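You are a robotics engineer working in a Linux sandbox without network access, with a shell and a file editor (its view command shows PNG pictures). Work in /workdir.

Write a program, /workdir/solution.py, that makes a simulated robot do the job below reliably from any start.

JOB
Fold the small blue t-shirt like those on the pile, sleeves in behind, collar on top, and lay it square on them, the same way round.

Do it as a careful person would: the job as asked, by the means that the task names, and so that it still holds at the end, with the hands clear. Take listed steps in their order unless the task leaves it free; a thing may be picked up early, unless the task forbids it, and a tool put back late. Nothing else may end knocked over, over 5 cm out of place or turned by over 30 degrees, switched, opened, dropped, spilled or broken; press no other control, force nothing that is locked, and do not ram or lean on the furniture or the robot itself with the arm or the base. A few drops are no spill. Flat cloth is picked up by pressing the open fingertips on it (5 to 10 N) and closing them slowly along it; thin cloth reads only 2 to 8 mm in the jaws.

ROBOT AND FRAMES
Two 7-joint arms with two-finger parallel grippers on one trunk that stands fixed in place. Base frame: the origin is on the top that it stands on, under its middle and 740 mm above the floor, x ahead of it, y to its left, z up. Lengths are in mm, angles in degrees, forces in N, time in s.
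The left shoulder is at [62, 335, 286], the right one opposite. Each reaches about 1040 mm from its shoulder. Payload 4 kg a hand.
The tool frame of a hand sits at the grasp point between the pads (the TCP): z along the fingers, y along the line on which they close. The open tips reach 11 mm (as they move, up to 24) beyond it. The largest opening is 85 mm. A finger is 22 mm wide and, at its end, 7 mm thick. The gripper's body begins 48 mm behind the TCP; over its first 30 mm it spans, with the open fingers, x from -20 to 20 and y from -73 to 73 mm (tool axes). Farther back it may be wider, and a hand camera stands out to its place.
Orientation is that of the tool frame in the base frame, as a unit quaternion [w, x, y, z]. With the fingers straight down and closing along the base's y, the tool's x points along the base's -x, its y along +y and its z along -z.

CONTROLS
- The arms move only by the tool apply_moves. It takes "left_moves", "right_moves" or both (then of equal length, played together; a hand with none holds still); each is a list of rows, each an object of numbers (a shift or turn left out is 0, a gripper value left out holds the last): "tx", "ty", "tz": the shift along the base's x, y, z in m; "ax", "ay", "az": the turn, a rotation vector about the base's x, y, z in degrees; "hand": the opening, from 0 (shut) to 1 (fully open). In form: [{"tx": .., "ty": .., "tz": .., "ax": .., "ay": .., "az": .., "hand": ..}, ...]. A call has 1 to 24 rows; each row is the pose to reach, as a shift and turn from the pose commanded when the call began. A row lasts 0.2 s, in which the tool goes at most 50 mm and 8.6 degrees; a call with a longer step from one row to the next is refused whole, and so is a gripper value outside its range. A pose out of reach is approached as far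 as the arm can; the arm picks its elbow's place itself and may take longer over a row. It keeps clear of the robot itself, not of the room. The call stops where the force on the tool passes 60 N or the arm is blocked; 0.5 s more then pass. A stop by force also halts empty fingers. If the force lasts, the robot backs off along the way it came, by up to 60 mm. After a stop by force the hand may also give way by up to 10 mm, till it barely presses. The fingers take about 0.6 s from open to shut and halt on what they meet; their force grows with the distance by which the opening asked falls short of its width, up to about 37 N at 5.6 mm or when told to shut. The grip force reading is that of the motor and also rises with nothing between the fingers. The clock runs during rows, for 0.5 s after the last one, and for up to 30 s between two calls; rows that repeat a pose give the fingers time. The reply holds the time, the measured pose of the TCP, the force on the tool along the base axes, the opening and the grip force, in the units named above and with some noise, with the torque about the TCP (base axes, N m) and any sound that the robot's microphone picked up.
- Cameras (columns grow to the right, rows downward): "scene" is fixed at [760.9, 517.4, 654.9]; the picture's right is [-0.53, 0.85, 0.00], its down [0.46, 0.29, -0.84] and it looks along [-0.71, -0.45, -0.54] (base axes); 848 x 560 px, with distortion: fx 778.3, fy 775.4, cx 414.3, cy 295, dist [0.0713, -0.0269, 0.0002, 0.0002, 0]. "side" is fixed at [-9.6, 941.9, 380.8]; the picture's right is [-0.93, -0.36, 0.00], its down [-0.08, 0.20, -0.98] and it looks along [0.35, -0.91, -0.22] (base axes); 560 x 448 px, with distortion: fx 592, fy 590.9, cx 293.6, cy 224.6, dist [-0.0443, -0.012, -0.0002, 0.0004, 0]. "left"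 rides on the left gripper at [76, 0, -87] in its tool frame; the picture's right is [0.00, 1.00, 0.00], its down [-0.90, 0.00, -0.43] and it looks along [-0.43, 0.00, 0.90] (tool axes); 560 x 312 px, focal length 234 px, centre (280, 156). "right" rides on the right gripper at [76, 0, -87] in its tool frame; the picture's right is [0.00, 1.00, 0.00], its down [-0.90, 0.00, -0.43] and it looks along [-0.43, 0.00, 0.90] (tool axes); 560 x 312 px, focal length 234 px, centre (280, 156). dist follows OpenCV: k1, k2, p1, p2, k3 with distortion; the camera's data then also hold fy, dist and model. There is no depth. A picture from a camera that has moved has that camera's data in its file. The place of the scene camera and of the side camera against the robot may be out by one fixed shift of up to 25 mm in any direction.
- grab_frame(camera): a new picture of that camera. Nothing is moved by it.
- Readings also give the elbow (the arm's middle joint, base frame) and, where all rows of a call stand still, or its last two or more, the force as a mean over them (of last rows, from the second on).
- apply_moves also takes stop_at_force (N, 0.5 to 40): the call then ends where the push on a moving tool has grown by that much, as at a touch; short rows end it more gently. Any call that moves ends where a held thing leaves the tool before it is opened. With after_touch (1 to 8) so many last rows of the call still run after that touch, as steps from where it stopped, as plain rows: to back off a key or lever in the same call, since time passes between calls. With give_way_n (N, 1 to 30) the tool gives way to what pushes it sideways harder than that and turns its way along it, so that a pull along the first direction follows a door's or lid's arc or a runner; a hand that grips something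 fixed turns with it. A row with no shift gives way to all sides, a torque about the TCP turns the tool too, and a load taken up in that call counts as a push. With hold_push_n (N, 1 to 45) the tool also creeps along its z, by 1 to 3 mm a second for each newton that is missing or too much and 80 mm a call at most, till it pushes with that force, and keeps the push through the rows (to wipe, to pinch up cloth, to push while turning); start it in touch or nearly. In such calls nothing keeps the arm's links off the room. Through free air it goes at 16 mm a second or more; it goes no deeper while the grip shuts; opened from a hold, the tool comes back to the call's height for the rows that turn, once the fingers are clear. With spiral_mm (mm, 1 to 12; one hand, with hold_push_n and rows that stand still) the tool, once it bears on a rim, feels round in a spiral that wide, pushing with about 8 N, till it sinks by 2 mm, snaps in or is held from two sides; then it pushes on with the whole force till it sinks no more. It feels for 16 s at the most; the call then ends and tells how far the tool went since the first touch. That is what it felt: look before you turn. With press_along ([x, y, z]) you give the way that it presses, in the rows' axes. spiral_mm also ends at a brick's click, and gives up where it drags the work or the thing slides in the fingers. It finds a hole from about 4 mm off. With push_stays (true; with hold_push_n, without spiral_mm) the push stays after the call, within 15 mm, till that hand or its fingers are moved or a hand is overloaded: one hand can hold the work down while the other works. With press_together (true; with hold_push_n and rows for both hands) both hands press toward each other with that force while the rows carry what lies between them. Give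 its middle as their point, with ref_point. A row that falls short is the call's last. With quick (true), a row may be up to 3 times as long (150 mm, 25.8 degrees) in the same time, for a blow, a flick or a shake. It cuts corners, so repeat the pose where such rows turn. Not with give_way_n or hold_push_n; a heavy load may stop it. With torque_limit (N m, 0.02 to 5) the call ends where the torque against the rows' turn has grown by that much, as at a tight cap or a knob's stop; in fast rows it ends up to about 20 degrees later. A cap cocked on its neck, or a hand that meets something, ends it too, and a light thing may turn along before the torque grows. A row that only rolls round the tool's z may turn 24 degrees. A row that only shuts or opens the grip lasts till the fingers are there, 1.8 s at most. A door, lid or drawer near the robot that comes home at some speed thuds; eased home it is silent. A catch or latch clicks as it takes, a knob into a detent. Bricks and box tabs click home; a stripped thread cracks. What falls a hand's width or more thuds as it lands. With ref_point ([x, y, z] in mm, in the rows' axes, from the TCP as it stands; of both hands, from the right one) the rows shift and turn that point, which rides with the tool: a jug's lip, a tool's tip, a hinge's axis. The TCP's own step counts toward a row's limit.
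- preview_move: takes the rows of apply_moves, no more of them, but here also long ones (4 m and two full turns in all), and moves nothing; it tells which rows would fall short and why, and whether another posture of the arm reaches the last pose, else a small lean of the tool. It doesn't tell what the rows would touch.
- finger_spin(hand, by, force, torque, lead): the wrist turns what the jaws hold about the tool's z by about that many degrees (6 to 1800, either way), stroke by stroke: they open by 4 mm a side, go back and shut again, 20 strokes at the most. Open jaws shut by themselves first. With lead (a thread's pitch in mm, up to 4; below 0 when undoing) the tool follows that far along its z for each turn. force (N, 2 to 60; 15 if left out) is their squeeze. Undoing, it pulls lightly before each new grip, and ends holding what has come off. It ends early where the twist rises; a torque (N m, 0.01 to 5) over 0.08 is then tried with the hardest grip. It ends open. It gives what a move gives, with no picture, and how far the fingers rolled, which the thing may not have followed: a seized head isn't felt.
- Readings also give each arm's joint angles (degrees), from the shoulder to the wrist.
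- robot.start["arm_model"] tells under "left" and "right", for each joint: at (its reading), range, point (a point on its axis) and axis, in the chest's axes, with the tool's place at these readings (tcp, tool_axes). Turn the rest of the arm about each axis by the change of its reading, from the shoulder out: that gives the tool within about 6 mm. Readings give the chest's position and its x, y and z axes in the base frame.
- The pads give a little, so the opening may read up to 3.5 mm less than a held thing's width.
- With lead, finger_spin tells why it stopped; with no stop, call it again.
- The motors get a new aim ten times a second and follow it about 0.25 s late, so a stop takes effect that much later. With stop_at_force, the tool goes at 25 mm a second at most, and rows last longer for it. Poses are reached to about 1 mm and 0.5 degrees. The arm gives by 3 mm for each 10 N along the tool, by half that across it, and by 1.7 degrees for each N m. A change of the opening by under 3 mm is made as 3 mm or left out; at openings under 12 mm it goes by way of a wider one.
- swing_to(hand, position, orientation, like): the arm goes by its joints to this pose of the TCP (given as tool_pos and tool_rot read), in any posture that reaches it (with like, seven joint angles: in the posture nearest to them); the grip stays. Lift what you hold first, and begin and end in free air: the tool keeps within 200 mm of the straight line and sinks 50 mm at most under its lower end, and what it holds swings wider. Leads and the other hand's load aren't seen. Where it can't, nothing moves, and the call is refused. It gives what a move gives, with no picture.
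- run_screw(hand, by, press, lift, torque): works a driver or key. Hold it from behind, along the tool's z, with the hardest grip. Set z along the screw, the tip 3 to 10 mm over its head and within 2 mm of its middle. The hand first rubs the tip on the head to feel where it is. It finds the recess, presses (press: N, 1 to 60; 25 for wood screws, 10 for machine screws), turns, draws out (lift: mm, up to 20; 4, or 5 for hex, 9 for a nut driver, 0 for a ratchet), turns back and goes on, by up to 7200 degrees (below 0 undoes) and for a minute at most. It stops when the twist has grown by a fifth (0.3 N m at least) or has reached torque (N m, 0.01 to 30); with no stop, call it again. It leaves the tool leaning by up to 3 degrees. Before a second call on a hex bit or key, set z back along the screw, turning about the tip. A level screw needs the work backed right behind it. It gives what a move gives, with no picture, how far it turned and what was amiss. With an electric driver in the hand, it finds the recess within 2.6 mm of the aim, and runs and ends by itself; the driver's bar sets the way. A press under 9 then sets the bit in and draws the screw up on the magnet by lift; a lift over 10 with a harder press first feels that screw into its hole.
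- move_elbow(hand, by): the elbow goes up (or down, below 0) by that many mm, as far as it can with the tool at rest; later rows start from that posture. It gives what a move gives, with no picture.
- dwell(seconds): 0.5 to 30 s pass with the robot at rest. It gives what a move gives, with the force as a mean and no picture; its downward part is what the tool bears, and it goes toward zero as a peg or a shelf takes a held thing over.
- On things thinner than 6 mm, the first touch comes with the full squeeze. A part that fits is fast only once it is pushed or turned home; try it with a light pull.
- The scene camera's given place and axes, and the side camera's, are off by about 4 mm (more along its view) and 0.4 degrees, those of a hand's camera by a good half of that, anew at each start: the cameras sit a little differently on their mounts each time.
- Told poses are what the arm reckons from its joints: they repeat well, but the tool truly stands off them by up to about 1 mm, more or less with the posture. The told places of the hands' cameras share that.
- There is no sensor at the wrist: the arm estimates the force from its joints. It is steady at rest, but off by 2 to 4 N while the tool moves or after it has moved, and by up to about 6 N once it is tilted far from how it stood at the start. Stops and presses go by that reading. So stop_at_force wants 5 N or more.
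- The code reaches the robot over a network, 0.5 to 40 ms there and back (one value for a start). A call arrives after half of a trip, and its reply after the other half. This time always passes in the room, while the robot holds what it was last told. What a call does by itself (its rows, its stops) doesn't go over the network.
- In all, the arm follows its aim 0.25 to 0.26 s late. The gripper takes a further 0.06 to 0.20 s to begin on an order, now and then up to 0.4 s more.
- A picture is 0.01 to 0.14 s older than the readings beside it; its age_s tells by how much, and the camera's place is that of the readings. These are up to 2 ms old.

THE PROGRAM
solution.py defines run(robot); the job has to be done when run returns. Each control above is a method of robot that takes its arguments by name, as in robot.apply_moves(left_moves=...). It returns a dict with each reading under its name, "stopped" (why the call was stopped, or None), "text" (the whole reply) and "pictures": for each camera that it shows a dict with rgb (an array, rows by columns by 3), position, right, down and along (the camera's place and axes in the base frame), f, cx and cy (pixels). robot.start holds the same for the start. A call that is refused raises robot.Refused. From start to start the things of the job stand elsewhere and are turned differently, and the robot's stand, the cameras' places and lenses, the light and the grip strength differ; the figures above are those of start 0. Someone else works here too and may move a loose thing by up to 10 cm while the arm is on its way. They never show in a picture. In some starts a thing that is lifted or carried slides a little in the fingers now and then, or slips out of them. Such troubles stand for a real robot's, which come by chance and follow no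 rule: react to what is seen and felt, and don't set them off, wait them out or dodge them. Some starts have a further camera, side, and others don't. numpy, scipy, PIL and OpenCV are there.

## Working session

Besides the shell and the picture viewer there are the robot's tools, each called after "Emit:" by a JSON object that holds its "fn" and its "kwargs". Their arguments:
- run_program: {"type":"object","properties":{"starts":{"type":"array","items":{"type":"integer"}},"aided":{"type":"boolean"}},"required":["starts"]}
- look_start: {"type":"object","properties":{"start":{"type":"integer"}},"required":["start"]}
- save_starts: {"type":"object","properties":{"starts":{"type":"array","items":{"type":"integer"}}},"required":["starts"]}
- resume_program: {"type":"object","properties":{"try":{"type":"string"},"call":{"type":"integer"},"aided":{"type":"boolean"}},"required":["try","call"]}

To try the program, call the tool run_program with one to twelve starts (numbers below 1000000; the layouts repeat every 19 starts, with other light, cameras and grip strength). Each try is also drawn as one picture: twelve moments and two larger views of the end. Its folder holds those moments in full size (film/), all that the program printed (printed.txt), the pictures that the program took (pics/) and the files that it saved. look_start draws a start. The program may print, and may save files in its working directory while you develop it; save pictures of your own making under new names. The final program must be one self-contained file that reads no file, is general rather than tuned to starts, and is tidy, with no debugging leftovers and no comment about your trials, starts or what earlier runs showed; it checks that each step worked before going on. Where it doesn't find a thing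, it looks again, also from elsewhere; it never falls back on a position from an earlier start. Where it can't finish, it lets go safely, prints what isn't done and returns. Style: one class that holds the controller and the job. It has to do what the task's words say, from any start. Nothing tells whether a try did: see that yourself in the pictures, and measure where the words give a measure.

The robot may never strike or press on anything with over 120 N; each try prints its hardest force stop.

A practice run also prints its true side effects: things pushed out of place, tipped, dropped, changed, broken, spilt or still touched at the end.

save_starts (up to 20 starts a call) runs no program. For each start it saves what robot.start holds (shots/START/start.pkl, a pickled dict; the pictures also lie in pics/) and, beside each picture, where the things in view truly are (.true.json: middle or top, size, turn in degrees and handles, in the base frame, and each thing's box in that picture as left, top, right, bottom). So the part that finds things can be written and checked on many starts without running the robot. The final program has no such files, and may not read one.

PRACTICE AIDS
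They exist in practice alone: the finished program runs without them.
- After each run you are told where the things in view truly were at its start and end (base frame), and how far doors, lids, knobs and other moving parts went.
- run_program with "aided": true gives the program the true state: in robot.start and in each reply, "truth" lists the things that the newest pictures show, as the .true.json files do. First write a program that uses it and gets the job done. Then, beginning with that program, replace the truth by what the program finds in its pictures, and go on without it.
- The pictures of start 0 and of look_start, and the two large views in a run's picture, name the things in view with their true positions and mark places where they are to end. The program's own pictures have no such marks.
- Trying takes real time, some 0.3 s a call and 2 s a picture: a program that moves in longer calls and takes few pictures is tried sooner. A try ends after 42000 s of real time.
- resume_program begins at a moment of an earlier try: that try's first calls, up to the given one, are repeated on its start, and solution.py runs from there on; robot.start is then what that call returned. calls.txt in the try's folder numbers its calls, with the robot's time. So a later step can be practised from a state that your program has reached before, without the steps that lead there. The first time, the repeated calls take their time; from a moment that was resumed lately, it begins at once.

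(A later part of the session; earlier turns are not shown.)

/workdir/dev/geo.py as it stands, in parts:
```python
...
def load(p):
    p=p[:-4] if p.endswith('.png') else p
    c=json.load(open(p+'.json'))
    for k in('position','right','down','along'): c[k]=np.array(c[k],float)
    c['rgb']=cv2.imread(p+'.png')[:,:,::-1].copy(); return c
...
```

View /workdir/pics/m.png

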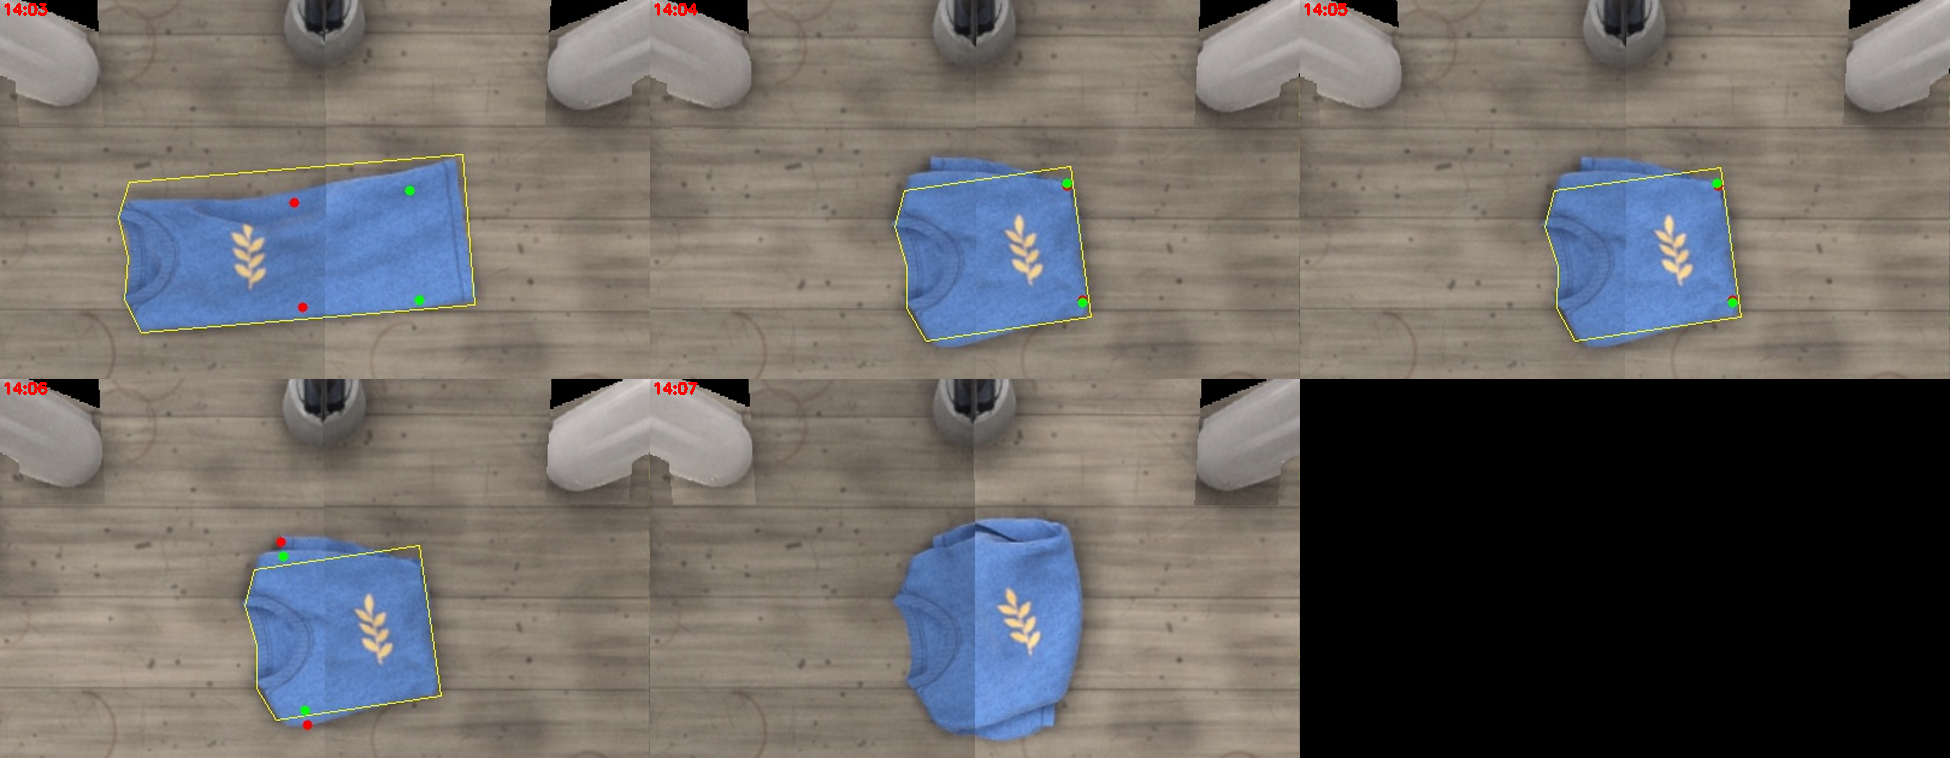

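```bash
cd /workdir; awk '/^LOOK 4/,/^LOOK 5/' runs/016_start14/log.txt | grep -v truth | cut -c1-190 | sed -n 3,18p; grep -B7 "^LOOK 4" runs/016_start14/log.txt | cut -c1-150; grep -o "top_z': [0-9]*" runs/014_start14/log.txt | tr '\n' ' '; cat dev/kin.py | head -40; python3 -c "
import pickle; s=pickle.load(open('shots/0/start.pkl','rb')); m=s['arm_model']['left']; print([j['range'] for j in (m['joints'] if 'joints' in m else m)])"
```

```text
  carry [[349.0, 133.0], [206.0, 115.0]] plans [(0.1, [0, 1]), (0.5, [1, 0]), (2.8, [0, 1]), (2.9, [0, 1]), (4.1, [1, 0]), (9.4, [0, 1])] took 1.04
   gaps 20.47 30.38 57.79
   preview 18 right hand would fall short: row 5, 6, 7, 8, 9, 13, 14, 15, 16, 17, 18 (row 5: the arm would meet the robot's body; short by 7.0 mm and 35.0 degrees; no clear posture reaches t
   gaps 19.94 66.38 29.34
  [249.8] rows 12 real 1218 
      l [204, 115, 115, -176, -3, 0, 40] err [-1, 0, -1, 0] F [-1, 0, 0] w 40.4 q [170, -44, 88, 134, 49, 59, 63] el [344, 366, 594]
      r [346, 132, 115, 8, -6, -1, 40] err [0, 1, 0, 0] F [1, -2, 0] w 40.4 q [65, 44, 18, 75, -18, 68, -36] el [187, -67, 589]
   hover wrong 8
   hover wrong 0
  [251.3] rows 6 real 1224 
      l [206, 95, 2, -176, -3, 0, 0] err [-1, 20, 73, 0] F [-1, 0, 0] w 40.4 q [175, -51, 93, 137, 60, 58, 53] el [381, 344, 558]
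      r [348, 113, 2, 8, -6, -1, 0] err [-3, 20, 54, 0] F [0, -1, -1] w 40.4 q [62, 48, 11, 78, -14, 60, -38] el [213, -59, 569]
     ! left hand out of reach, approached as far as the arm can: row 1 (row 1: joint 1 at its end (1 is at the shoulder); short by 20.0 mm and 0.0 degrees)
  LET GO []
  [252.0] rows 1 real 1228 
      l [204, 115, 82, -176, -3, 0, 40] err [0, 1, 0, 0] F [-1, 1, -1] w 40.4 q [174, -50, 92, 137, 58, 59, 54] el [377, 349, 562]
      r [225, -130, 310, 0, 16, 0, 85] err [0, 0, 0, 0] F [3, 0, -1] w 85.2 q [86, -14, 12, 116, 19, 74, -79] el [58, -432, 694]
  [244.2] rows swing real 1189 
      l [225, 130, 340, 0, 16, 0, 85] err [0, 0, 0, 0] F [0, 0, -2] w 85.2 q [58, -14, -8, 110, 13, 78, -68] el [11, 419, 694]
      r [225, -130, 310, 0, 16, 0, 85] err [0, 1, 0, 0] F [3, 0, -1] w 85.2 q [86, -14, 12, 115, 19, 74, -79] el [58, -428, 695]
  [244.9] rows 1 real 1191 
      l [225, 130, 310, 0, 16, 0, 85] err [0, 0, -1, 0] F [0, 1, -2] w 85.2 q [58, -13, -9, 115, 14, 72, -71] el [14, 412, 696]
      r [225, -130, 310, 0, 16, 0, 85] err [0, 1, 0, 0] F [3, 0, -1] w 85.2 q [86, -14, 12, 115, 19, 74, -79] el [58, -428, 695]
LOOK 4 area 45376 motif 1420 clock 244.9
top_z': 31 top_z': 27 top_z': 33 top_z': 41 top_z': 41 """rough emulation of the Cartesian controller, for checking paths offline"""
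import numpy as np, cv2, pickle
LO=np.array([-175,-126,-175,2,-175,-117,-175.]); HI=np.array([175,126,175,145,175,117,175.])
def track(b,h,q,p,R):
    q=np.array(q,float)
    for _ in range(60):
        pts,axes,t,Q=b.chain(h,q)
        e=np.r_[(p-t)/300,cv2.Rodrigues(R@Q.T)[0].ravel()]
        if np.linalg.norm(e)<5e-4: break
        J=np.c_[np.cross(axes,t-pts)/300,axes].T
        for k in range(2):
            d=J.T@np.linalg.solve(J@J.T+1e-3*np.eye(6),e)
            J[:,((q>=HI)&(d>0))|((q<=LO)&(d<0))]=0
        q=np.clip(q+np.degrees(d*min(1,.1/abs(d).max())),LO,HI)
    return q,np.linalg.norm(e)*300Traceback (most recent call last):
  File "<string>", line 2, in <module>
    import pickle; s=pickle.load(open('shots/0/start.pkl','rb')); m=s['arm_model']['left']; print([j['range'] for j in (m['joints'] if 'joints' in m else m)])
                                                                                                   ~^^^^^^^^^
TypeError: string indices must be integers, not 'str'
```

```bash
cd /workdir/dev; wc -l src/*.py *.py; cat build.py ed.py
```

```text
    83 src/1_head.py
   207 src/2_arms.py
   171 src/3_see.py
   136 src/4_carry.py
   121 src/5_spread.py
    54 src/6_fold.py
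    79 src/7_pile.py
    15 src/9_job.py
    15 build.py
   139 core1.py
   186 core2.py
     6 crop.py
    12 ed.py
   268 exp2.py
    57 fake.py
    26 fake0.py
    26 geo.py
    21 job_a.py
    11 job_fold.py
    17 job_pile.py
    15 kin.py
    44 lib0.py
    16 mont.py
    65 old_fold_A.py
    11 pick.py
    16 sheet.py
    11 t1.py
     9 t2.py
    15 t3.py
  1852 total
"""build.py [final] [job file]: joins dev/src into solution.py"""
import sys,glob,re
final='final' in sys.argv
files=sorted(glob.glob('/workdir/dev/src/[0-9]_*.py'))
text=''.join(open(f).read() for f in files)
for a in sys.argv[1:]:
    if a.endswith('.py'): text+=open(a).read()
out=[]
for l in text.split('\n'):
    if final:
        if l.rstrip().endswith('# dev'): continue
        l=l.replace('#> ','')
    elif '#> ' in l: continue
    out.append(l)
open('/workdir/solution.py','w').write('\n'.join(out)); compile('\n'.join(out),'solution.py','exec'); print(len(out),'lines')
def sub(name,*pairs):
    import glob
    p=glob.glob(f'/workdir/dev/src/{name}*')[0]; s=open(p).read()
    for a,b in zip(pairs[::2],pairs[1::2]):
        assert s.count(a)==1,(s.count(a),a); s=s.replace(a,b)
    open(p,'w').write(s)
def func(name,fn,new):
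    """replace method fn (with its decorator) by new text"""
    import glob,re
    p=glob.glob(f'/workdir/dev/src/{name}*')[0]; s=open(p).read()
    m=re.search(r'(    @staticmethod\n)?    def '+fn+r'\(.*?(?=^    (?:def |@|# ---)|^def |\Z)',s,re.S|re.M); assert m,fn
    open(p,'w').write(s[:m.start()]+(new.strip('\n')+'\n\n' if new else '')+s[m.end():])
```

```bash
cd /workdir/dev; cat src/1_head.py src/2_arms.py
```

```text
"""Folds the blue t-shirt and lays it on the pile of folded ones.

The shirt is spread out face down, both sides are folded in with their sleeves, the collar half is
folded over the hem half, and the packet is carried to the pile. Every step is planned from new
pictures of the hand cameras and checked in the next ones.

Lengths are in mm, angles in degrees. A hand's pose is a vector of seven numbers: the place of its
shut fingertips (x, y, z), the heading on which its camera stands out, the lean of its fingers
toward x and y, and its opening. A pair holds the poses of the left and the right hand.
"""
import itertools
import builtins, time, traceback  # dev

import cv2
import numpy as np
from scipy import ndimage
from scipy.optimize import least_squares
from scipy.spatial.distance import cdist
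from scipy.spatial.transform import Rotation

# The robot.
HANDS = ('left', 'right')
SIDES = (1, -1)
SHOULDERS = np.array([[60., 330, 286], [60, -330, 286]])
UPPER_ARM, FOREARM, WRIST_TO_TIP, TCP_TO_TIP = 421, 314, 334, 24
HAND_BALLS = np.array([  # x, y, z from the fingertips, radius, growth of y with the opening
    [0, 6, -20, 13, .5], [0, -6, -20, 13, -.5], [0, 25, -79, 24, .25], [0, -25, -79, 24, -.25],
    [0, 0, -134, 44, 0], [-38, 0, -129, 26, 0], [76, 0, -111, 24, 0], [48, 0, -170, 36, 0],
    [0, 0, -195, 42, 0], [0, 0, -260, 45, 0], [0, 0, -334, 55, 0]])
RADII = np.r_[HAND_BALLS[:, 3], 48, 48, 48, 60, 52, 52, 52, 52]
MAST = (([0, 0, 0], [0, 0, 40], 52), ([-75, 0, 80], [45, 0, 80], 40), ([0, 0, 100], [-190, 0, 800], 22))
VIEW = np.array([[225., 130, 310, 0, 16, 0, 85], [225, -130, 310, 0, 16, 0, 85]])
PARK = np.array([[300., 430, 330, 0, 5, 0, 85], [300, -430, 330, 0, 5, 0, 85]])
UNUSABLE = 60  # the cost from which a pose is not used

# The map of the table, and the part of it that the hands work on.
MAP_ORIGIN, MAP_SHAPE, MAP_STEP = np.array([-240., -800]), (380, 800), 2.
NEAR_X, FAR_X = -80, 388

# The shirt: across from its middle, and along from its hem.
HALF_WIDTH, LENGTH, ARMPIT, MOTIF = 157, 437, 240, 279
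BODY = np.array([[-157., 0], [157, 0], [157, 391], [52, 434], [0, 426], [-52, 434], [-157, 391]])


def log(*a):  # dev
    with open('log.txt', 'a') as f: builtins.print(*[np.round(x).astype(int).tolist() if isinstance(x, np.ndarray) else round(float(x), 2) if isinstance(x, (float, np.floating)) else x for x in a], file=f)  # dev
def unit(angle):
    return np.stack([np.cos(np.radians(angle)), np.sin(np.radians(angle))], -1)


def heading(vector):
    return np.degrees(np.arctan2(vector[..., 1], vector[..., 0]))


def wrap(angle):
    return (angle + 180) % 360 - 180


def norm(vector):
    return np.linalg.norm(vector, axis=-1)


def placed(points, frame):
    """Points given across and along a frame (x, y, heading), on the table."""
    return frame[:2] + np.asarray(points) @ unit(frame[2] - np.array([90, 0]))


def within(places, frame):
    """Places on the table, across and along a frame."""
    return (places - frame[:2]) @ unit(frame[2] - np.array([90, 0])).T


class ShirtFolder:
    def __init__(self, robot):
        self.robot = robot
        self.reading = robot.start
        self.pair = np.array([self.measured(k) for k in (0, 1)])
        self.grid = np.stack(np.indices(MAP_SHAPE), -1) * MAP_STEP + MAP_ORIGIN
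        self.pictures = []
        self.cloth = self.motif = None
        self.pile = self.pile_height = self.width = self.length = None
        self.t0 = time.time(); self.shots = 0; self.marks = []  # dev

    # ------------------------------------------------------------------ the arms' geometry

    @staticmethod
    def rotation(pose):
        lean = np.stack([pose[..., 5], -pose[..., 4], 0 * pose[..., 4]], -1)
        down = 180 * np.concatenate([unit(pose[..., 3] / 2), 0 * pose[..., :1]], -1)
        return Rotation.from_rotvec(lean, degrees=True) * Rotation.from_rotvec(down, degrees=True)

    def tool_point(self, pose):
        return pose[:3] - self.rotation(pose).apply([0, 0, TCP_TO_TIP])

    def read(self, k, name):
        return np.array(self.reading[f'{HANDS[k]}_{name}'], float)

    def measured(self, k):
        axes = Rotation.from_quat(np.roll(self.read(k, 'tool_rot'), -1)).as_matrix()
        tip = self.read(k, 'tool_pos') + TCP_TO_TIP * axes[:, 2]
        lean = np.degrees(np.arccos(np.clip(-axes[2, 2], -1, 1))) * unit(heading(axes[:, 2]))
        camera = heading(Rotation.from_rotvec([-lean[1], lean[0], 0], degrees=True).apply(axes[:, 0]))
        rough = heading(tip - SHOULDERS[k]) - SIDES[k] * self.read(k, 'joint angles')[6]
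        return np.r_[tip, rough + wrap(camera - rough), lean, self.read(k, 'width')]

    def arm(self, k, poses):
        """For each pose, with the elbow up: the balls that cover the arm, and how far its joints are overstrained."""
        axes = self.rotation(poses).as_matrix()
        fingers = axes[:, :, 2]
        wrist = poses[:, :3] - WRIST_TO_TIP * fingers
        span = wrist - SHOULDERS[k]
        radius, reach, out = norm(span[:, :2]), norm(span), unit(heading(span))
        rise = np.arctan2(span[:, 2], radius) + np.arccos(
            np.clip((reach ** 2 + UPPER_ARM ** 2 - FOREARM ** 2) / (2 * reach * UPPER_ARM), -1, 1))
        elbow = SHOULDERS[k] + UPPER_ARM * np.c_[out * np.cos(rise)[:, None], np.sin(rise)]
        fore = (wrist - elbow) / norm(wrist - elbow)[:, None]
        in_tool = np.einsum('ni,nij->nj', fore, axes)
        bend = np.degrees(np.arccos(np.clip(in_tool[:, 2], -1, 1)))
        flex = np.degrees(np.arcsin(np.clip((np.cross(fore, fingers)[:, :2] * unit(heading(span) + 90)).sum(1), -1, 1)))
        rough = poses[:, 3] - heading(span)
        roll = rough + wrap(heading(in_tool) - rough)
        strain = np.maximum(0, [254 - reach, reach - 712, 70 - radius, 4 * (bend - 110), 4 * (10 - flex),
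                                4 * (abs(roll) - 160), 4 * (abs(heading(span)) - 150)]).sum(0)
        local = HAND_BALLS[:, :3] + poses[:, 6, None, None] * np.outer(HAND_BALLS[:, 4], [0, 1, 0])
        links = [wrist + (elbow - wrist) * t for t in (.25, .5, .75, 1)]
        links += [elbow + (SHOULDERS[k] - elbow) * t for t in (.2, .4, .6, .8)]
        hand = poses[:, None, :3] + np.einsum('nij,nmj->nmi', axes, local)
        return np.concatenate([hand, np.stack(links, 1)], 1), strain

    @staticmethod
    def room(k, balls):
        """The least distance of an arm from the mast, the arms' feet, the table and the wall."""
        def gaps(start, end, radius):
            start, way = np.array(start, float), np.subtract(end, start)
            along = np.clip((balls - start) @ way / (way @ way), 0, 1)
            return norm(balls - start - along[..., None] * way) - radius - RADII

        found = [gaps(*part).min(1) for part in MAST]
        for j, top in enumerate(SHOULDERS):
            count = len(HAND_BALLS) if j == k else len(RADII)
            found.append(gaps(top * [1, 1, 0], top, 50)[:, :count].min(1))
            found.append(gaps(top - [0, 0, 10], top, 72)[:, :count].min(1))
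        found.append((balls[:, 4:, 2] - RADII[4:]).min(1))
        found.append((510 - balls[..., 0] - RADII).min(1))
        found.append((balls[..., 0] - RADII + 280).min(1))
        return np.min(found, 0)

    @staticmethod
    def crowding(gap):
        return (np.maximum(0, 22 - gap) / 7) ** 2 + 10 * np.maximum(0, 5 - gap)

    def choose(self, options):
        """Picks the cheapest pair from each hand's (poses, costs). Returns its cost and the pair."""
        kept = []
        for k, (poses, costs) in enumerate(options):
            balls, strain = self.arm(k, poses)
            costs = costs + 6 * strain + self.crowding(self.room(k, balls))
            order = np.argsort(costs)
            order = np.r_[order[:20], order[20:120:4]]
            kept.append((poses[order], costs[order], balls[order]))
        for count in (1, None):
            (left, left_costs, left_balls), (right, right_costs, right_balls) = ([a[:count] for a in b] for b in kept)
            gap = cdist(left_balls.reshape(-1, 3), right_balls.reshape(-1, 3)).reshape(len(left), -1, len(right), len(RADII))
            between = self.crowding(((gap - RADII).min(3) - RADII[:, None]).min(1))
            if not between.any():
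                break
        crossed = abs(wrap(heading(left[0] - right[0]) - 90)) > 115
        total = left_costs[:, None] + right_costs + between + UNUSABLE * crossed
        i, j = np.unravel_index(np.argmin(total), total.shape)
        return total[i, j], np.array([left[i], right[j]])

    def leaned(self, pair):
        """The pair with the fingers leaned as little away from the wish as reach and room allow, and its cost."""
        changes = np.array(list(itertools.product(range(-45, 46, 5), repeat=2)), float)
        costs = (norm(changes) / 20) ** 2
        return self.choose([(pose + np.pad(changes, ((0, 0), (4, 1))), costs) for pose in pair])

    def way(self, start, goal):
        """Pairs that lead through free air from start to goal."""
        change = goal - start
        count = int(max(norm(change[:, :3]).max() / 110, abs(change[:, 3]).max() / 44)) + 1
        apart = min(norm(pair[0, :2] - pair[1, :2]) for pair in (start, goal))
        path = []
        for step in range(1, count):
            pair = start + change * step / count
            between = pair[0, :2] - pair[1, :2]
            pair[:, :2] += np.outer(SIDES, between) * max(0, min(apart, 300) / norm(between) - 1) / 2
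            path.append(self.leaned(pair)[1])
        return path + [goal]

    # ------------------------------------------------------------------ moving

    def encode(self, path):
        """The rows of a path, for the hands that move in it."""
        moves = {}
        for k, start in enumerate(self.pair):
            if all(np.allclose(pair[k], start) for pair in path):
                continue
            rows, opening = [], start[6]
            for pair in path:
                shift = (self.tool_point(pair[k]) - self.tool_point(start)) / 1000
                turn = (self.rotation(pair[k]) * self.rotation(start).inv()).as_rotvec(degrees=True)
                rows.append(dict(zip(('tx', 'ty', 'tz', 'ax', 'ay', 'az'), np.r_[shift, turn].tolist())))
                if pair[k, 6] != opening:
                    opening = pair[k, 6]
                    rows[-1]['hand'] = float(np.clip(opening / 85, 0, 1))
            moves[HANDS[k] + '_moves'] = rows
        return moves

    def in_rows(self, path, stride):
        rows, at = [], self.pair
        for goal in path:
            change = goal - at
            count = int(max(norm(change[:, :3]).max() / stride, norm(change[:, 3:6]).max() / 22)) + 1
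            rows += [np.c_[(at + change * step / count)[:, :6], goal[:, 6]] for step in range(1, count + 1)]
            at = goal
        return rows

    def reachable(self, path):
        """Tells whether the arms can follow a path, clear of each other and of the room."""
        rows = np.array(self.in_rows(path, 25))
        left, right = (self.arm(k, rows[:, k])[0] for k in (0, 1))
        between = norm(left[:, :, None] - right[:, None]) - RADII - RADII[:, None]
        log('   gaps', between.min(), self.room(0, left).min(), self.room(1, right).min())  # dev
        if min(between.min(), self.room(0, left).min(), self.room(1, right).min()) < 0:
            return False
        picked = [path[i] for i in np.unique(np.linspace(0, len(path) - 1, 24).round().astype(int))]
        try:
            text = self.robot.preview_move(**self.encode(picked))['text']
        except self.robot.Refused:
            log('   preview refused', traceback.format_exc()[-200:])  # dev
            return False
        if 'short' in text: log('   preview', len(picked), text[:260])  # dev
        return 'short' not in text

    def go(self, path, stride=100.):
        """Plays a path at stride mm a row. Tells whether the hands got to its end."""
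        rows = self.in_rows(path, stride)
        for first in range(0, len(rows), 24):
            part = rows[first:first + 24]
            moves = self.encode(part)
            if not moves:
                continue
            steps = np.diff([self.pair] + part, axis=0)
            quick = norm(steps[..., :3]).max() > 45 or norm(steps[..., 3:6]).max() > 7.5
            self.reading = self.robot.apply_moves(**moves, **({'quick': True} if quick else {}))
            self.pair = part[-1].copy()
            self.report(len(part))  # dev
            arrived = not self.reading['stopped']
            for k in (0, 1):
                pose = self.measured(k)
                off = norm(pose[:3] - self.pair[k, :3]) > 14 or norm(pose[3:6] - self.pair[k, 3:6]) > 6
                if off or self.reading['stopped'] or f'{HANDS[k]} hand out of reach' in self.reading['text']:
                    self.pair[k, :6] = pose[:6]
                    self.pair[k, 6] = pose[6] if self.reading['stopped'] else self.pair[k, 6]
                arrived = arrived and not off
            if not arrived:
                return False
        return True

    def report(self, n):  # dev
        r = self.reading; log(f"  [{r['clock']:.1f}] rows {n} real {time.time() - self.t0:.0f}", r['stopped'] or '')  # dev
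        for k in (0, 1): log('     ', HANDS[k][0], self.pair[k], 'err', (self.measured(k) - self.pair[k])[:4], 'F', self.read(k, 'wrist_force'), 'w', r[HANDS[k] + '_width'], 'q', self.read(k, 'joint angles'), 'el', self.read(k, 'elbow'))  # dev
        for l in r['text'].split('\n'):  # dev
            if l and not l.startswith(('left_', 'right_', 'chest', 'clock', 'stopped', 'hardest', 'stops so')) and 'joints allow' not in l: log('     !', l[:250])  # dev
    def swing(self, k, pose):
        """Takes an arm to a pose by its joints, into the posture with the elbow up."""
        out = heading(pose[:3] - self.rotation(pose).apply([0, 0, WRIST_TO_TIP]) - SHOULDERS[k])
        like = np.array([-SIDES[k] * out, -10, 0, 110, 0, 65, -SIDES[k] * (pose[3] - out)])
        try:
            self.reading = self.robot.swing_to(hand=HANDS[k], position=self.tool_point(pose).tolist(), like=like.tolist(),
                                               orientation=np.roll(self.rotation(pose).as_quat(), 1).tolist())
        except self.robot.Refused:
            log('   swing refused', traceback.format_exc()[-200:])  # dev
            return
        self.pair[k] = self.measured(k)
        self.report('swing')  # dev

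    def travel(self, goal):
        """Takes the empty hands to a pair in free air, and untwists an arm whose elbow has wandered."""
        if not self.go(self.way(self.pair, goal)):
            for k in np.argsort(-self.pair[:, 1] * SIDES):
                self.swing(k, PARK[k])
            self.go(self.way(self.pair, goal))
        for k in (0, 1):
            if abs(self.read(k, 'joint angles')[2]) > 40:
                self.swing(k, goal[k] + [0, 0, 30, 0, 0, 0, 0])
        if not self.go([goal]):
            raise RuntimeError('the arms do not get where they should')
```

```bash
cd /workdir/dev; cat src/3_see.py src/4_carry.py
```

```text
    # ------------------------------------------------------------------ seeing

    def picture(self, k):
        """A picture of a hand's camera, with its blueness, its redness and the part not hidden by the fingers."""
        reply = self.robot.grab_frame(camera=HANDS[k]); self.truth = reply.get('truth'); picture = dict(reply['pictures'][HANDS[k]])  # dev
        #> picture = dict(self.robot.grab_frame(camera=HANDS[k])['pictures'][HANDS[k]])
        red, green, blue = cv2.split(cv2.GaussianBlur(picture['rgb'].astype(np.float32), (0, 0), .8))
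        rows, columns = np.indices(red.shape)
        free = rows < 165
        if self.pair[k, 6] > 80:
            aside = abs(columns - picture['cx'])
            free = (rows < 190) | (aside < 77) & (rows < 298) | (rows < 165 + .4 * aside) & (aside > 130)
        picture.update(blue=(blue - red) / (blue + red + 30), red=(red - green) / (red + green + 30),
                       free=free.astype(np.float32), shade=np.log(picture['rgb'].astype(np.float32).sum(2) + 10))
        return picture

    @staticmethod
    def sample(picture, layer, places, height):
        """A layer of a picture at places (rows by columns by x, y) of a level plane."""
        rays = np.concatenate([places, np.full_like(places[..., :1], height)], -1) - picture['position']
        scale = picture['f'] / np.maximum(rays @ picture['along'], 1)
        columns = picture['cx'] - .5 + rays @ picture['right'] * scale
        rows = picture['cy'] - .5 + rays @ picture['down'] * scale
        return cv2.remap(picture[layer], columns.astype(np.float32), rows.astype(np.float32), cv2.INTER_LINEAR)

    def mosaic(self, pictures, layer, places, height):
        """A layer at places, each from the nearest camera that sees it. Not a number where none does."""
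        values, nearest = np.full(places.shape[:2], np.nan), np.full(places.shape[:2], np.inf)
        for picture in pictures:
            distance = norm(places - picture['position'][:2]) / picture['position'][2]
            use = (self.sample(picture, 'free', places, height) > .99) & (distance < nearest)
            values[use], nearest[use] = self.sample(picture, layer, places, height)[use], distance[use]
        return values

    def patch(self, values, sure, edge):
        """The largest patch on the table whose values pass sure, out to where they fall below edge."""
        core = ndimage.binary_opening(values > sure, iterations=2)
        labels, count = ndimage.label(ndimage.binary_dilation(core, iterations=4) & (values > edge))
        sizes = ndimage.sum(self.grid[..., 0] < FAR_X + 20, labels, np.arange(1, count + 1))
        if count == 0 or sizes.max() * MAP_STEP ** 2 < 5000:
            return np.zeros(MAP_SHAPE, bool)
        return labels == np.argmax(sizes) + 1

    def map_cloth(self, pictures, height):
        """Maps the shirt and its printed motif. Tells whether all of the shirt is in the pictures."""
        blue = self.mosaic(pictures, 'blue', self.grid, height)
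        self.pictures = pictures
        self.cloth = ndimage.binary_fill_holes(self.patch(blue, .19, .11))
        self.motif = ndimage.binary_erosion(self.cloth, iterations=3) & (blue < 0)
        return self.cloth.any() and np.isnan(blue[ndimage.binary_dilation(self.cloth, iterations=2)]).sum() < 25

    def look(self, height=5.):
        """Maps the shirt from above, with more views as long as part of it is hidden."""
        pictures = []
        for shift in ([0, 0, 0, 0, 0], [-40, 20, 90, -15, -22], [80, 230, 100, 0, -12], [40, 330, 130, 20, -22]):
            x, y, z, turn, lean = shift
            self.travel(VIEW + [[x, side * y, z, side * turn, lean, 0, 0] for side in SIDES])
            pictures += [self.picture(k) for k in (0, 1)]
            if self.map_cloth(pictures, height):
                break
        self.snap(height)  # dev
        if not self.cloth.any():
            raise RuntimeError('the blue shirt is not to be seen')

    def snap(self, height=5.):  # dev
        self.shots += 1; log('LOOK', self.shots, 'area', int(self.cloth.sum() * 4), 'motif', int(self.motif.sum() * 4), 'clock', self.reading['clock'])  # dev
        log('   truth', [str(t)[:330] for t in self.truth or [] if 'blue' in str(t)])  # dev
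        G = np.stack(np.indices((400, 1000)), -1) * 1.5 + [-130, -750]  # dev
        ps = [dict(p, **{str(c): p['rgb'][..., c].astype(np.float32) for c in range(3)}) for p in self.pictures]  # dev
        self.image = np.nan_to_num(np.stack([self.mosaic(ps, str(c), G, height) for c in (2, 1, 0)], -1)).astype(np.uint8); self.mark([])  # dev
    def mark(self, points, colour=(0, 0, 255), text='', line=False):  # dev
        P = ((np.reshape(points, (-1, 2)) - [-130, -750]) / 1.5)[:, ::-1].round().astype(np.int32)  # dev
        if line: cv2.polylines(self.image, [P], True, colour, 1)  # dev
        for p in P[:0 if line else None]: cv2.circle(self.image, tuple(map(int, p)), 4, colour, -1)  # dev
        if text: cv2.putText(self.image, text, (400, 50), 0, 1, colour, 2)  # dev
        cv2.imwrite(f'look{self.shots:02d}.jpg', self.image)  # dev
    @staticmethod
    def at(layer, places):
        """A map's values at places."""
        index = np.round((np.asarray(places) - MAP_ORIGIN) / MAP_STEP).astype(int)
        return layer[tuple(np.moveaxis(np.clip(index, 0, np.subtract(MAP_SHAPE, 1)), -1, 0))]

    def depth(self):
        """How far each place of the map lies inside the shirt's outline; below zero outside."""
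        inside, outside = (ndimage.distance_transform_edt(mask) for mask in (self.cloth, ~self.cloth))
        return MAP_STEP * np.where(self.cloth, inside - .5, .5 - outside)

    @staticmethod
    def outline(mask):
        """Points 2 mm apart round a patch, counter-clockwise."""
        contours = cv2.findContours(mask.astype(np.uint8), cv2.RETR_EXTERNAL, cv2.CHAIN_APPROX_NONE)[0]
        points = max(contours, key=len)[:, 0, ::-1] * MAP_STEP + MAP_ORIGIN
        points = ndimage.gaussian_filter1d(points, 1.2, axis=0, mode='wrap')
        run = np.r_[0, np.cumsum(norm(np.diff(points, axis=0)))]
        return np.stack([np.interp(np.arange(0, run[-1], 2), run, axis) for axis in points.T], 1)

    @staticmethod
    def corners(line):
        """The indices of an outline's corners."""
        angles = (heading(np.roll(line, 12, 0) - line) - heading(np.roll(line, -12, 0) - line)) % 360
        return np.flatnonzero((angles < 140) & (angles == ndimage.minimum_filter1d(angles, 21, mode='wrap')))

    @staticmethod
    def straight(line, corner, way):
        """The heading and length of the edge that begins at an outline's corner and runs forward (1) or back (-1)."""
        points = line[(corner + way * np.arange(110)) % len(line)] - line[(corner + 5 * way) % len(line)]
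        angles = heading(points[25]) + np.arange(-20, 21)
        angle = angles[np.argmax(np.exp(-(points @ unit(angles + 90).T / 4) ** 2).sum(0))]
        inward = points @ unit(angle + way * 90)
        end = 5 + np.argmax(np.r_[(inward[5:] > 9) | (inward[5:] < -22), True])
        return angle, (points[end - 1] - points[0]) @ unit(angle)

    def stitching(self, edge):
        """The share of a counter-clockwise piece of the outline along which a dark seam runs."""
        inward = unit(heading(ndimage.gaussian_filter1d(np.gradient(edge, axis=0), 6, axis=0)) + 90)
        places = edge[:, None] + inward[:, None] * np.arange(4., 30)[:, None]
        shade = np.nan_to_num(self.mosaic(self.pictures, 'shade', places, 5.))
        shade = ndimage.uniform_filter1d(shade, 13, axis=0)
        dips = np.minimum(shade[:, :-10], shade[:, 10:]) - shade[:, 5:-5]
        self.dips = dips.max(1)  # dev
        return np.mean(dips.max(1) > .03)

    def pinchable(self, depth):
        """The places that lie so deep inside the shirt, where the table bears a pinch."""
        places = self.grid[(self.depth() >= depth) & (self.grid[..., 0] >= NEAR_X) & (self.grid[..., 0] <= FAR_X)]
        if not len(places):
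            raise RuntimeError('the shirt lies out of reach')
        return places

    def inset(self, point, depth=13.):
        places = self.pinchable(depth)
        return places[np.argmin(norm(places - point))]

    def span(self, start, end, depth):
        """The first and the last place on a line that lie so deep inside the shirt."""
        line = np.linspace(start, end, int(norm(end - start)))
        inside = line[self.at(self.depth(), line) >= depth]
        if not len(inside):
            raise RuntimeError('the shirt is not where it was seen')
        return inside[[0, -1]]

    def still_there(self, k, height):
        """Tells whether the shirt lies under a hovering hand as the map has it."""
        places = self.pair[k, :2] + np.stack(np.indices((61, 61)), -1) * 2. - 60
        blue = self.mosaic([self.picture(k)], 'blue', places, height)
        depth = self.at(self.depth(), places)
        wrong = (blue > .19) & (depth < -12) | (blue < .05) & (depth > 12) & ~self.at(self.motif, places)
        log('   hover wrong', int(wrong.sum()))  # dev
        return wrong.sum() < 250

    def fit(self, shape, frame, use=None):
        """Fits a polygon's edge to the shirt's outline. Returns its frame, points of the edge, and how deep each lies."""
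        ends = np.roll(shape, -1, 0)
        points = np.concatenate([np.linspace(a, b, int(norm(b - a) / 8) + 2)[1:-1] for a, b in zip(shape, ends)])
        used = points if use is None else points[use(*points.T)]
        depth = ndimage.gaussian_filter(self.depth(), 1)

        def misfit(change, points):
            index = (placed(points, frame + change / [1, 1, 3]) - MAP_ORIGIN) / MAP_STEP
            return ndimage.map_coordinates(depth, index.T, order=1, mode='nearest')

        for scale in (20, 3):
            frame = frame + least_squares(misfit, np.zeros(3), args=(used,), loss='cauchy', f_scale=scale).x / [1, 1, 3]
        return frame, points, misfit(np.zeros(3), points)

    def locate(self, shape, angle, use=None):
        """As fit, for a shirt that points roughly along a heading and may lie anywhere."""
        frame = np.r_[self.grid[self.cloth].mean(0), angle]
        frame[:2] = placed(-(shape.min(0) + shape.max(0)) / 2, frame)
        return self.fit(shape, frame, use)

    # ------------------------------------------------------------------ pinching, carrying, letting go

    @staticmethod
    def touching(poses, height):
        """The poses, set so high that the lowest edge of the fingertips is at that height."""
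        poses = np.array(poses)
        half = poses[..., 6] / 2
        along, across = (abs(np.sin(np.radians((poses[..., 4:6] * unit(poses[..., 3] + turn)).sum(-1)))) for turn in (0, 90))
        poses[..., 2] = height + 11 * along + (half + 6) * across - 57 + np.sqrt(57 ** 2 - (half - 6.2) ** 2)
        return poses

    def pinches(self, grip, camera, opening, height):
        """Poses that pinch at a grip with both fingertips level, and their costs."""
        place, _, turns = grip
        turn, lean = (a.ravel() for a in np.meshgrid(np.unique(np.r_[np.linspace(*turns, 5), 0]), np.arange(-30, 37, 3.)))
        toward = unit(camera + turn)
        poses = np.c_[place + toward * np.clip(lean / 2, -5, 5)[:, None], 0 * turn, camera + turn,
                      toward * lean[:, None], 0 * turn + opening]
        return self.touching(poses, height), (turn / 25) ** 2 + (lean / 10) ** 2

    def plan(self, hands, grasp, cameras, route, twist):
        """The pairs that carry the grips along a route from a grasp, and the worst cost among them."""
        route = np.concatenate([grasp[None, hands, :3], route])
        turns = np.linspace(0, twist or 0, len(route))
        if len(hands) == 2:
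            turns = np.unwrap(heading(route[:, 0] - route[:, 1]), period=360)
        pair, path, worst = grasp, [], 0
        for points, turn in zip(route[1:], turns[1:] - turns[0]):
            pair = pair.copy()
            out = heading(points - SHOULDERS[hands])
            wish = np.clip(cameras + turn, out - 150, out + 150)
            fade = np.exp(-norm(points - pair[hands, :3]) / 120)[:, None]
            pair[hands] = np.c_[points, wish, pair[hands, 4:6] * fade, 0 * wish]
            cost, pair = self.leaned(pair)
            if twist is not None:
                cost += (((wish - cameras - turn) / 15) ** 2).sum()
            pair[hands, 2] = self.touching(pair[hands], points[:, 2])[:, 2]
            path.append(pair)
            worst = max(worst, cost)
            if worst > UNUSABLE:
                break
        return worst, path

    def plans(self, grips, routes, opening, height, twist):
        """All usable ways to take the grips along one of the routes, the best first."""
        found = []
        for hands in map(list, itertools.permutations((0, 1), len(grips))):
            ways = []
            for k, (place, inward, _) in zip(hands, grips):
                out = heading(place - SHOULDERS[k, :2])
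                ways.append([c for c in wrap(inward) + np.arange(-450, 451, 180) if abs(c - out) < 200])
            for cameras in itertools.product(*ways):
                options = [(PARK[k][None], np.zeros(1)) for k in (0, 1)]
                for k, grip, camera in zip(hands, grips, cameras):
                    options[k] = self.pinches(grip, camera, opening, height)
                cost, grasp = self.choose(options)
                for extra, route in routes if cost < UNUSABLE else ():
                    worst, path = self.plan(hands, grasp, np.array(cameras), np.array(route, float), twist)
                    if worst < UNUSABLE:
                        found.append((cost + worst + extra, hands, grasp, path))
        return sorted(found, key=lambda plan: plan[0])

    @staticmethod
    def changed(pair, hands, shift=(0, 0), up=0., opening=None):
        pair = pair.copy()
        pair[hands, :2] += shift
        pair[hands, 2] += up
        if opening is not None:
            pair[hands, 6] = opening
        return pair

    def holding(self):
        return [k for k in (0, 1) if self.pair[k, 6] < 25 and .7 < self.read(k, 'width') < 25]

    def carry(self, grips, routes, stroke=36., opening=36., height=0., stride=60., twist=0.):
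        """Pinches the shirt at one or two grips, takes them along the best route, and strokes the pinched cloth flat.

        A grip is a place, the heading into the cloth, and the range by which the jaws may be turned from it. A route
        is an extra cost and a list of the fingertips' places. twist is the turn of a single hand on the way, or None
        where it does not matter. Returns None where no plan is in reach, else whether the carry ran to its end.
        """
        t = time.time(); found = self.plans(grips, routes, opening, height, twist)  # dev
        log('  carry', [np.round(g[0]).tolist() for g in grips], 'plans', [(round(float(p[0]), 1), p[1]) for p in found[:6]], 'took', time.time() - t)  # dev
        for _, hands, grasp, path in found[:12]:  # dev
        #> for _, hands, grasp, path in self.plans(grips, routes, opening, height, twist)[:12]:
            hover = self.leaned(self.changed(grasp, hands, up=115))[1]
            inward = np.array([grip[1] for grip in grips])
            inward += wrap(2 * (grasp[hands, 3] + 90 - inward)) / 2
            onward = -stroke * unit(inward + path[-1][hands, 3] - grasp[hands, 3])
            opened = self.changed(path[-1], hands, .3 * onward, opening=22)
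            stroked = self.leaned(self.changed(path[-1], hands, onward, opening=22))[1]
            leave = [opened, stroked, self.changed(stroked, hands, up=35, opening=40)]
            leave.append(self.leaned(self.changed(stroked, hands, up=125, opening=40))[1])
            approach = self.way(self.pair, hover)
            if self.reachable(approach + [grasp] + path + leave[1:]):
                break
        else:
            return None
        self.mark([g[0] for g in grips]); self.mark(path[-1][hands, :2], (0, 255, 0))  # dev
        if not self.go(approach) or not all(self.still_there(k, height + 5) for k in hands):
            return False
        pinch = [self.changed(grasp, hands, up=up) for up in (55, 12, 0)]
        for shift, left in ((.25, .5), (.5, .2)):
            pinch.append(self.changed(grasp, hands, shift * opening * unit(inward), opening=left * opening))
            pinch[-1][hands] = self.touching(pinch[-1][hands], height)
        if (self.go(pinch + [self.changed(pinch[-1], hands, opening=0)], 65)
                and self.go(path[:1], stride) and self.holding() == sorted(hands)
                and self.go(path[1:] + path[-1:], stride) and self.holding() == sorted(hands)):
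            for part in [[]] + [[p] for p in leave[:3]] if getattr(self, 'film', 0) else ():  # dev
                self.go(part, 50); self.film += 1; leave = leave[len(part):]  # dev
                for c in ('scene', 'left', 'right'): cv2.imwrite(f'f{self.film}_{c}.png', self.robot.grab_frame(camera=c)['pictures'][c]['rgb'][..., ::-1])  # dev
            return self.go(leave, 50) or self.let_go()
        return self.let_go()

    def let_go(self):
        """After a miss or a slip: lays down what is still held, well on the table, and lifts the open hands."""
        held = self.holding()
        log('  LET GO', held)  # dev
        empty = [k for k in (0, 1) if k not in held]
        self.go([self.changed(self.pair, empty, up=8, opening=40)])
        self.go([self.leaned(self.changed(self.pair, empty, up=np.maximum(0, 130 - self.pair[empty, 2])))[1]])
        if len(held) == 1 and self.pair[held[0], 2] > 100:
            k, goal = held[0], PARK.copy()
            goal[k] = np.r_[self.pair[k, :6], 0]
            self.go(self.way(self.pair, self.leaned(goal)[1]))
            goal[k, 0], goal[k, 3] = 260, -SIDES[k] * 45
            self.go(self.way(self.pair, self.leaned(goal)[1]), 70)
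            goal[k, 1:3] = goal[k, 1] - np.sign(goal[k, 1]) * min(goal[k, 2], abs(goal[k, 1]) + 180), 20
            self.go(self.way(self.pair, self.leaned(goal)[1]), 70)
        elif held:
            goal = self.changed(self.pair, held, up=np.minimum(0, 70 - self.pair[held, 2]), opening=0)
            self.go(self.way(self.pair, self.leaned(goal)[1]), 70)
        self.go([self.changed(self.pair, held, up=4, opening=50)])
        self.go([self.leaned(self.changed(self.pair, held, up=np.maximum(0, 160 - self.pair[held, 2])))[1]])
        return False
```

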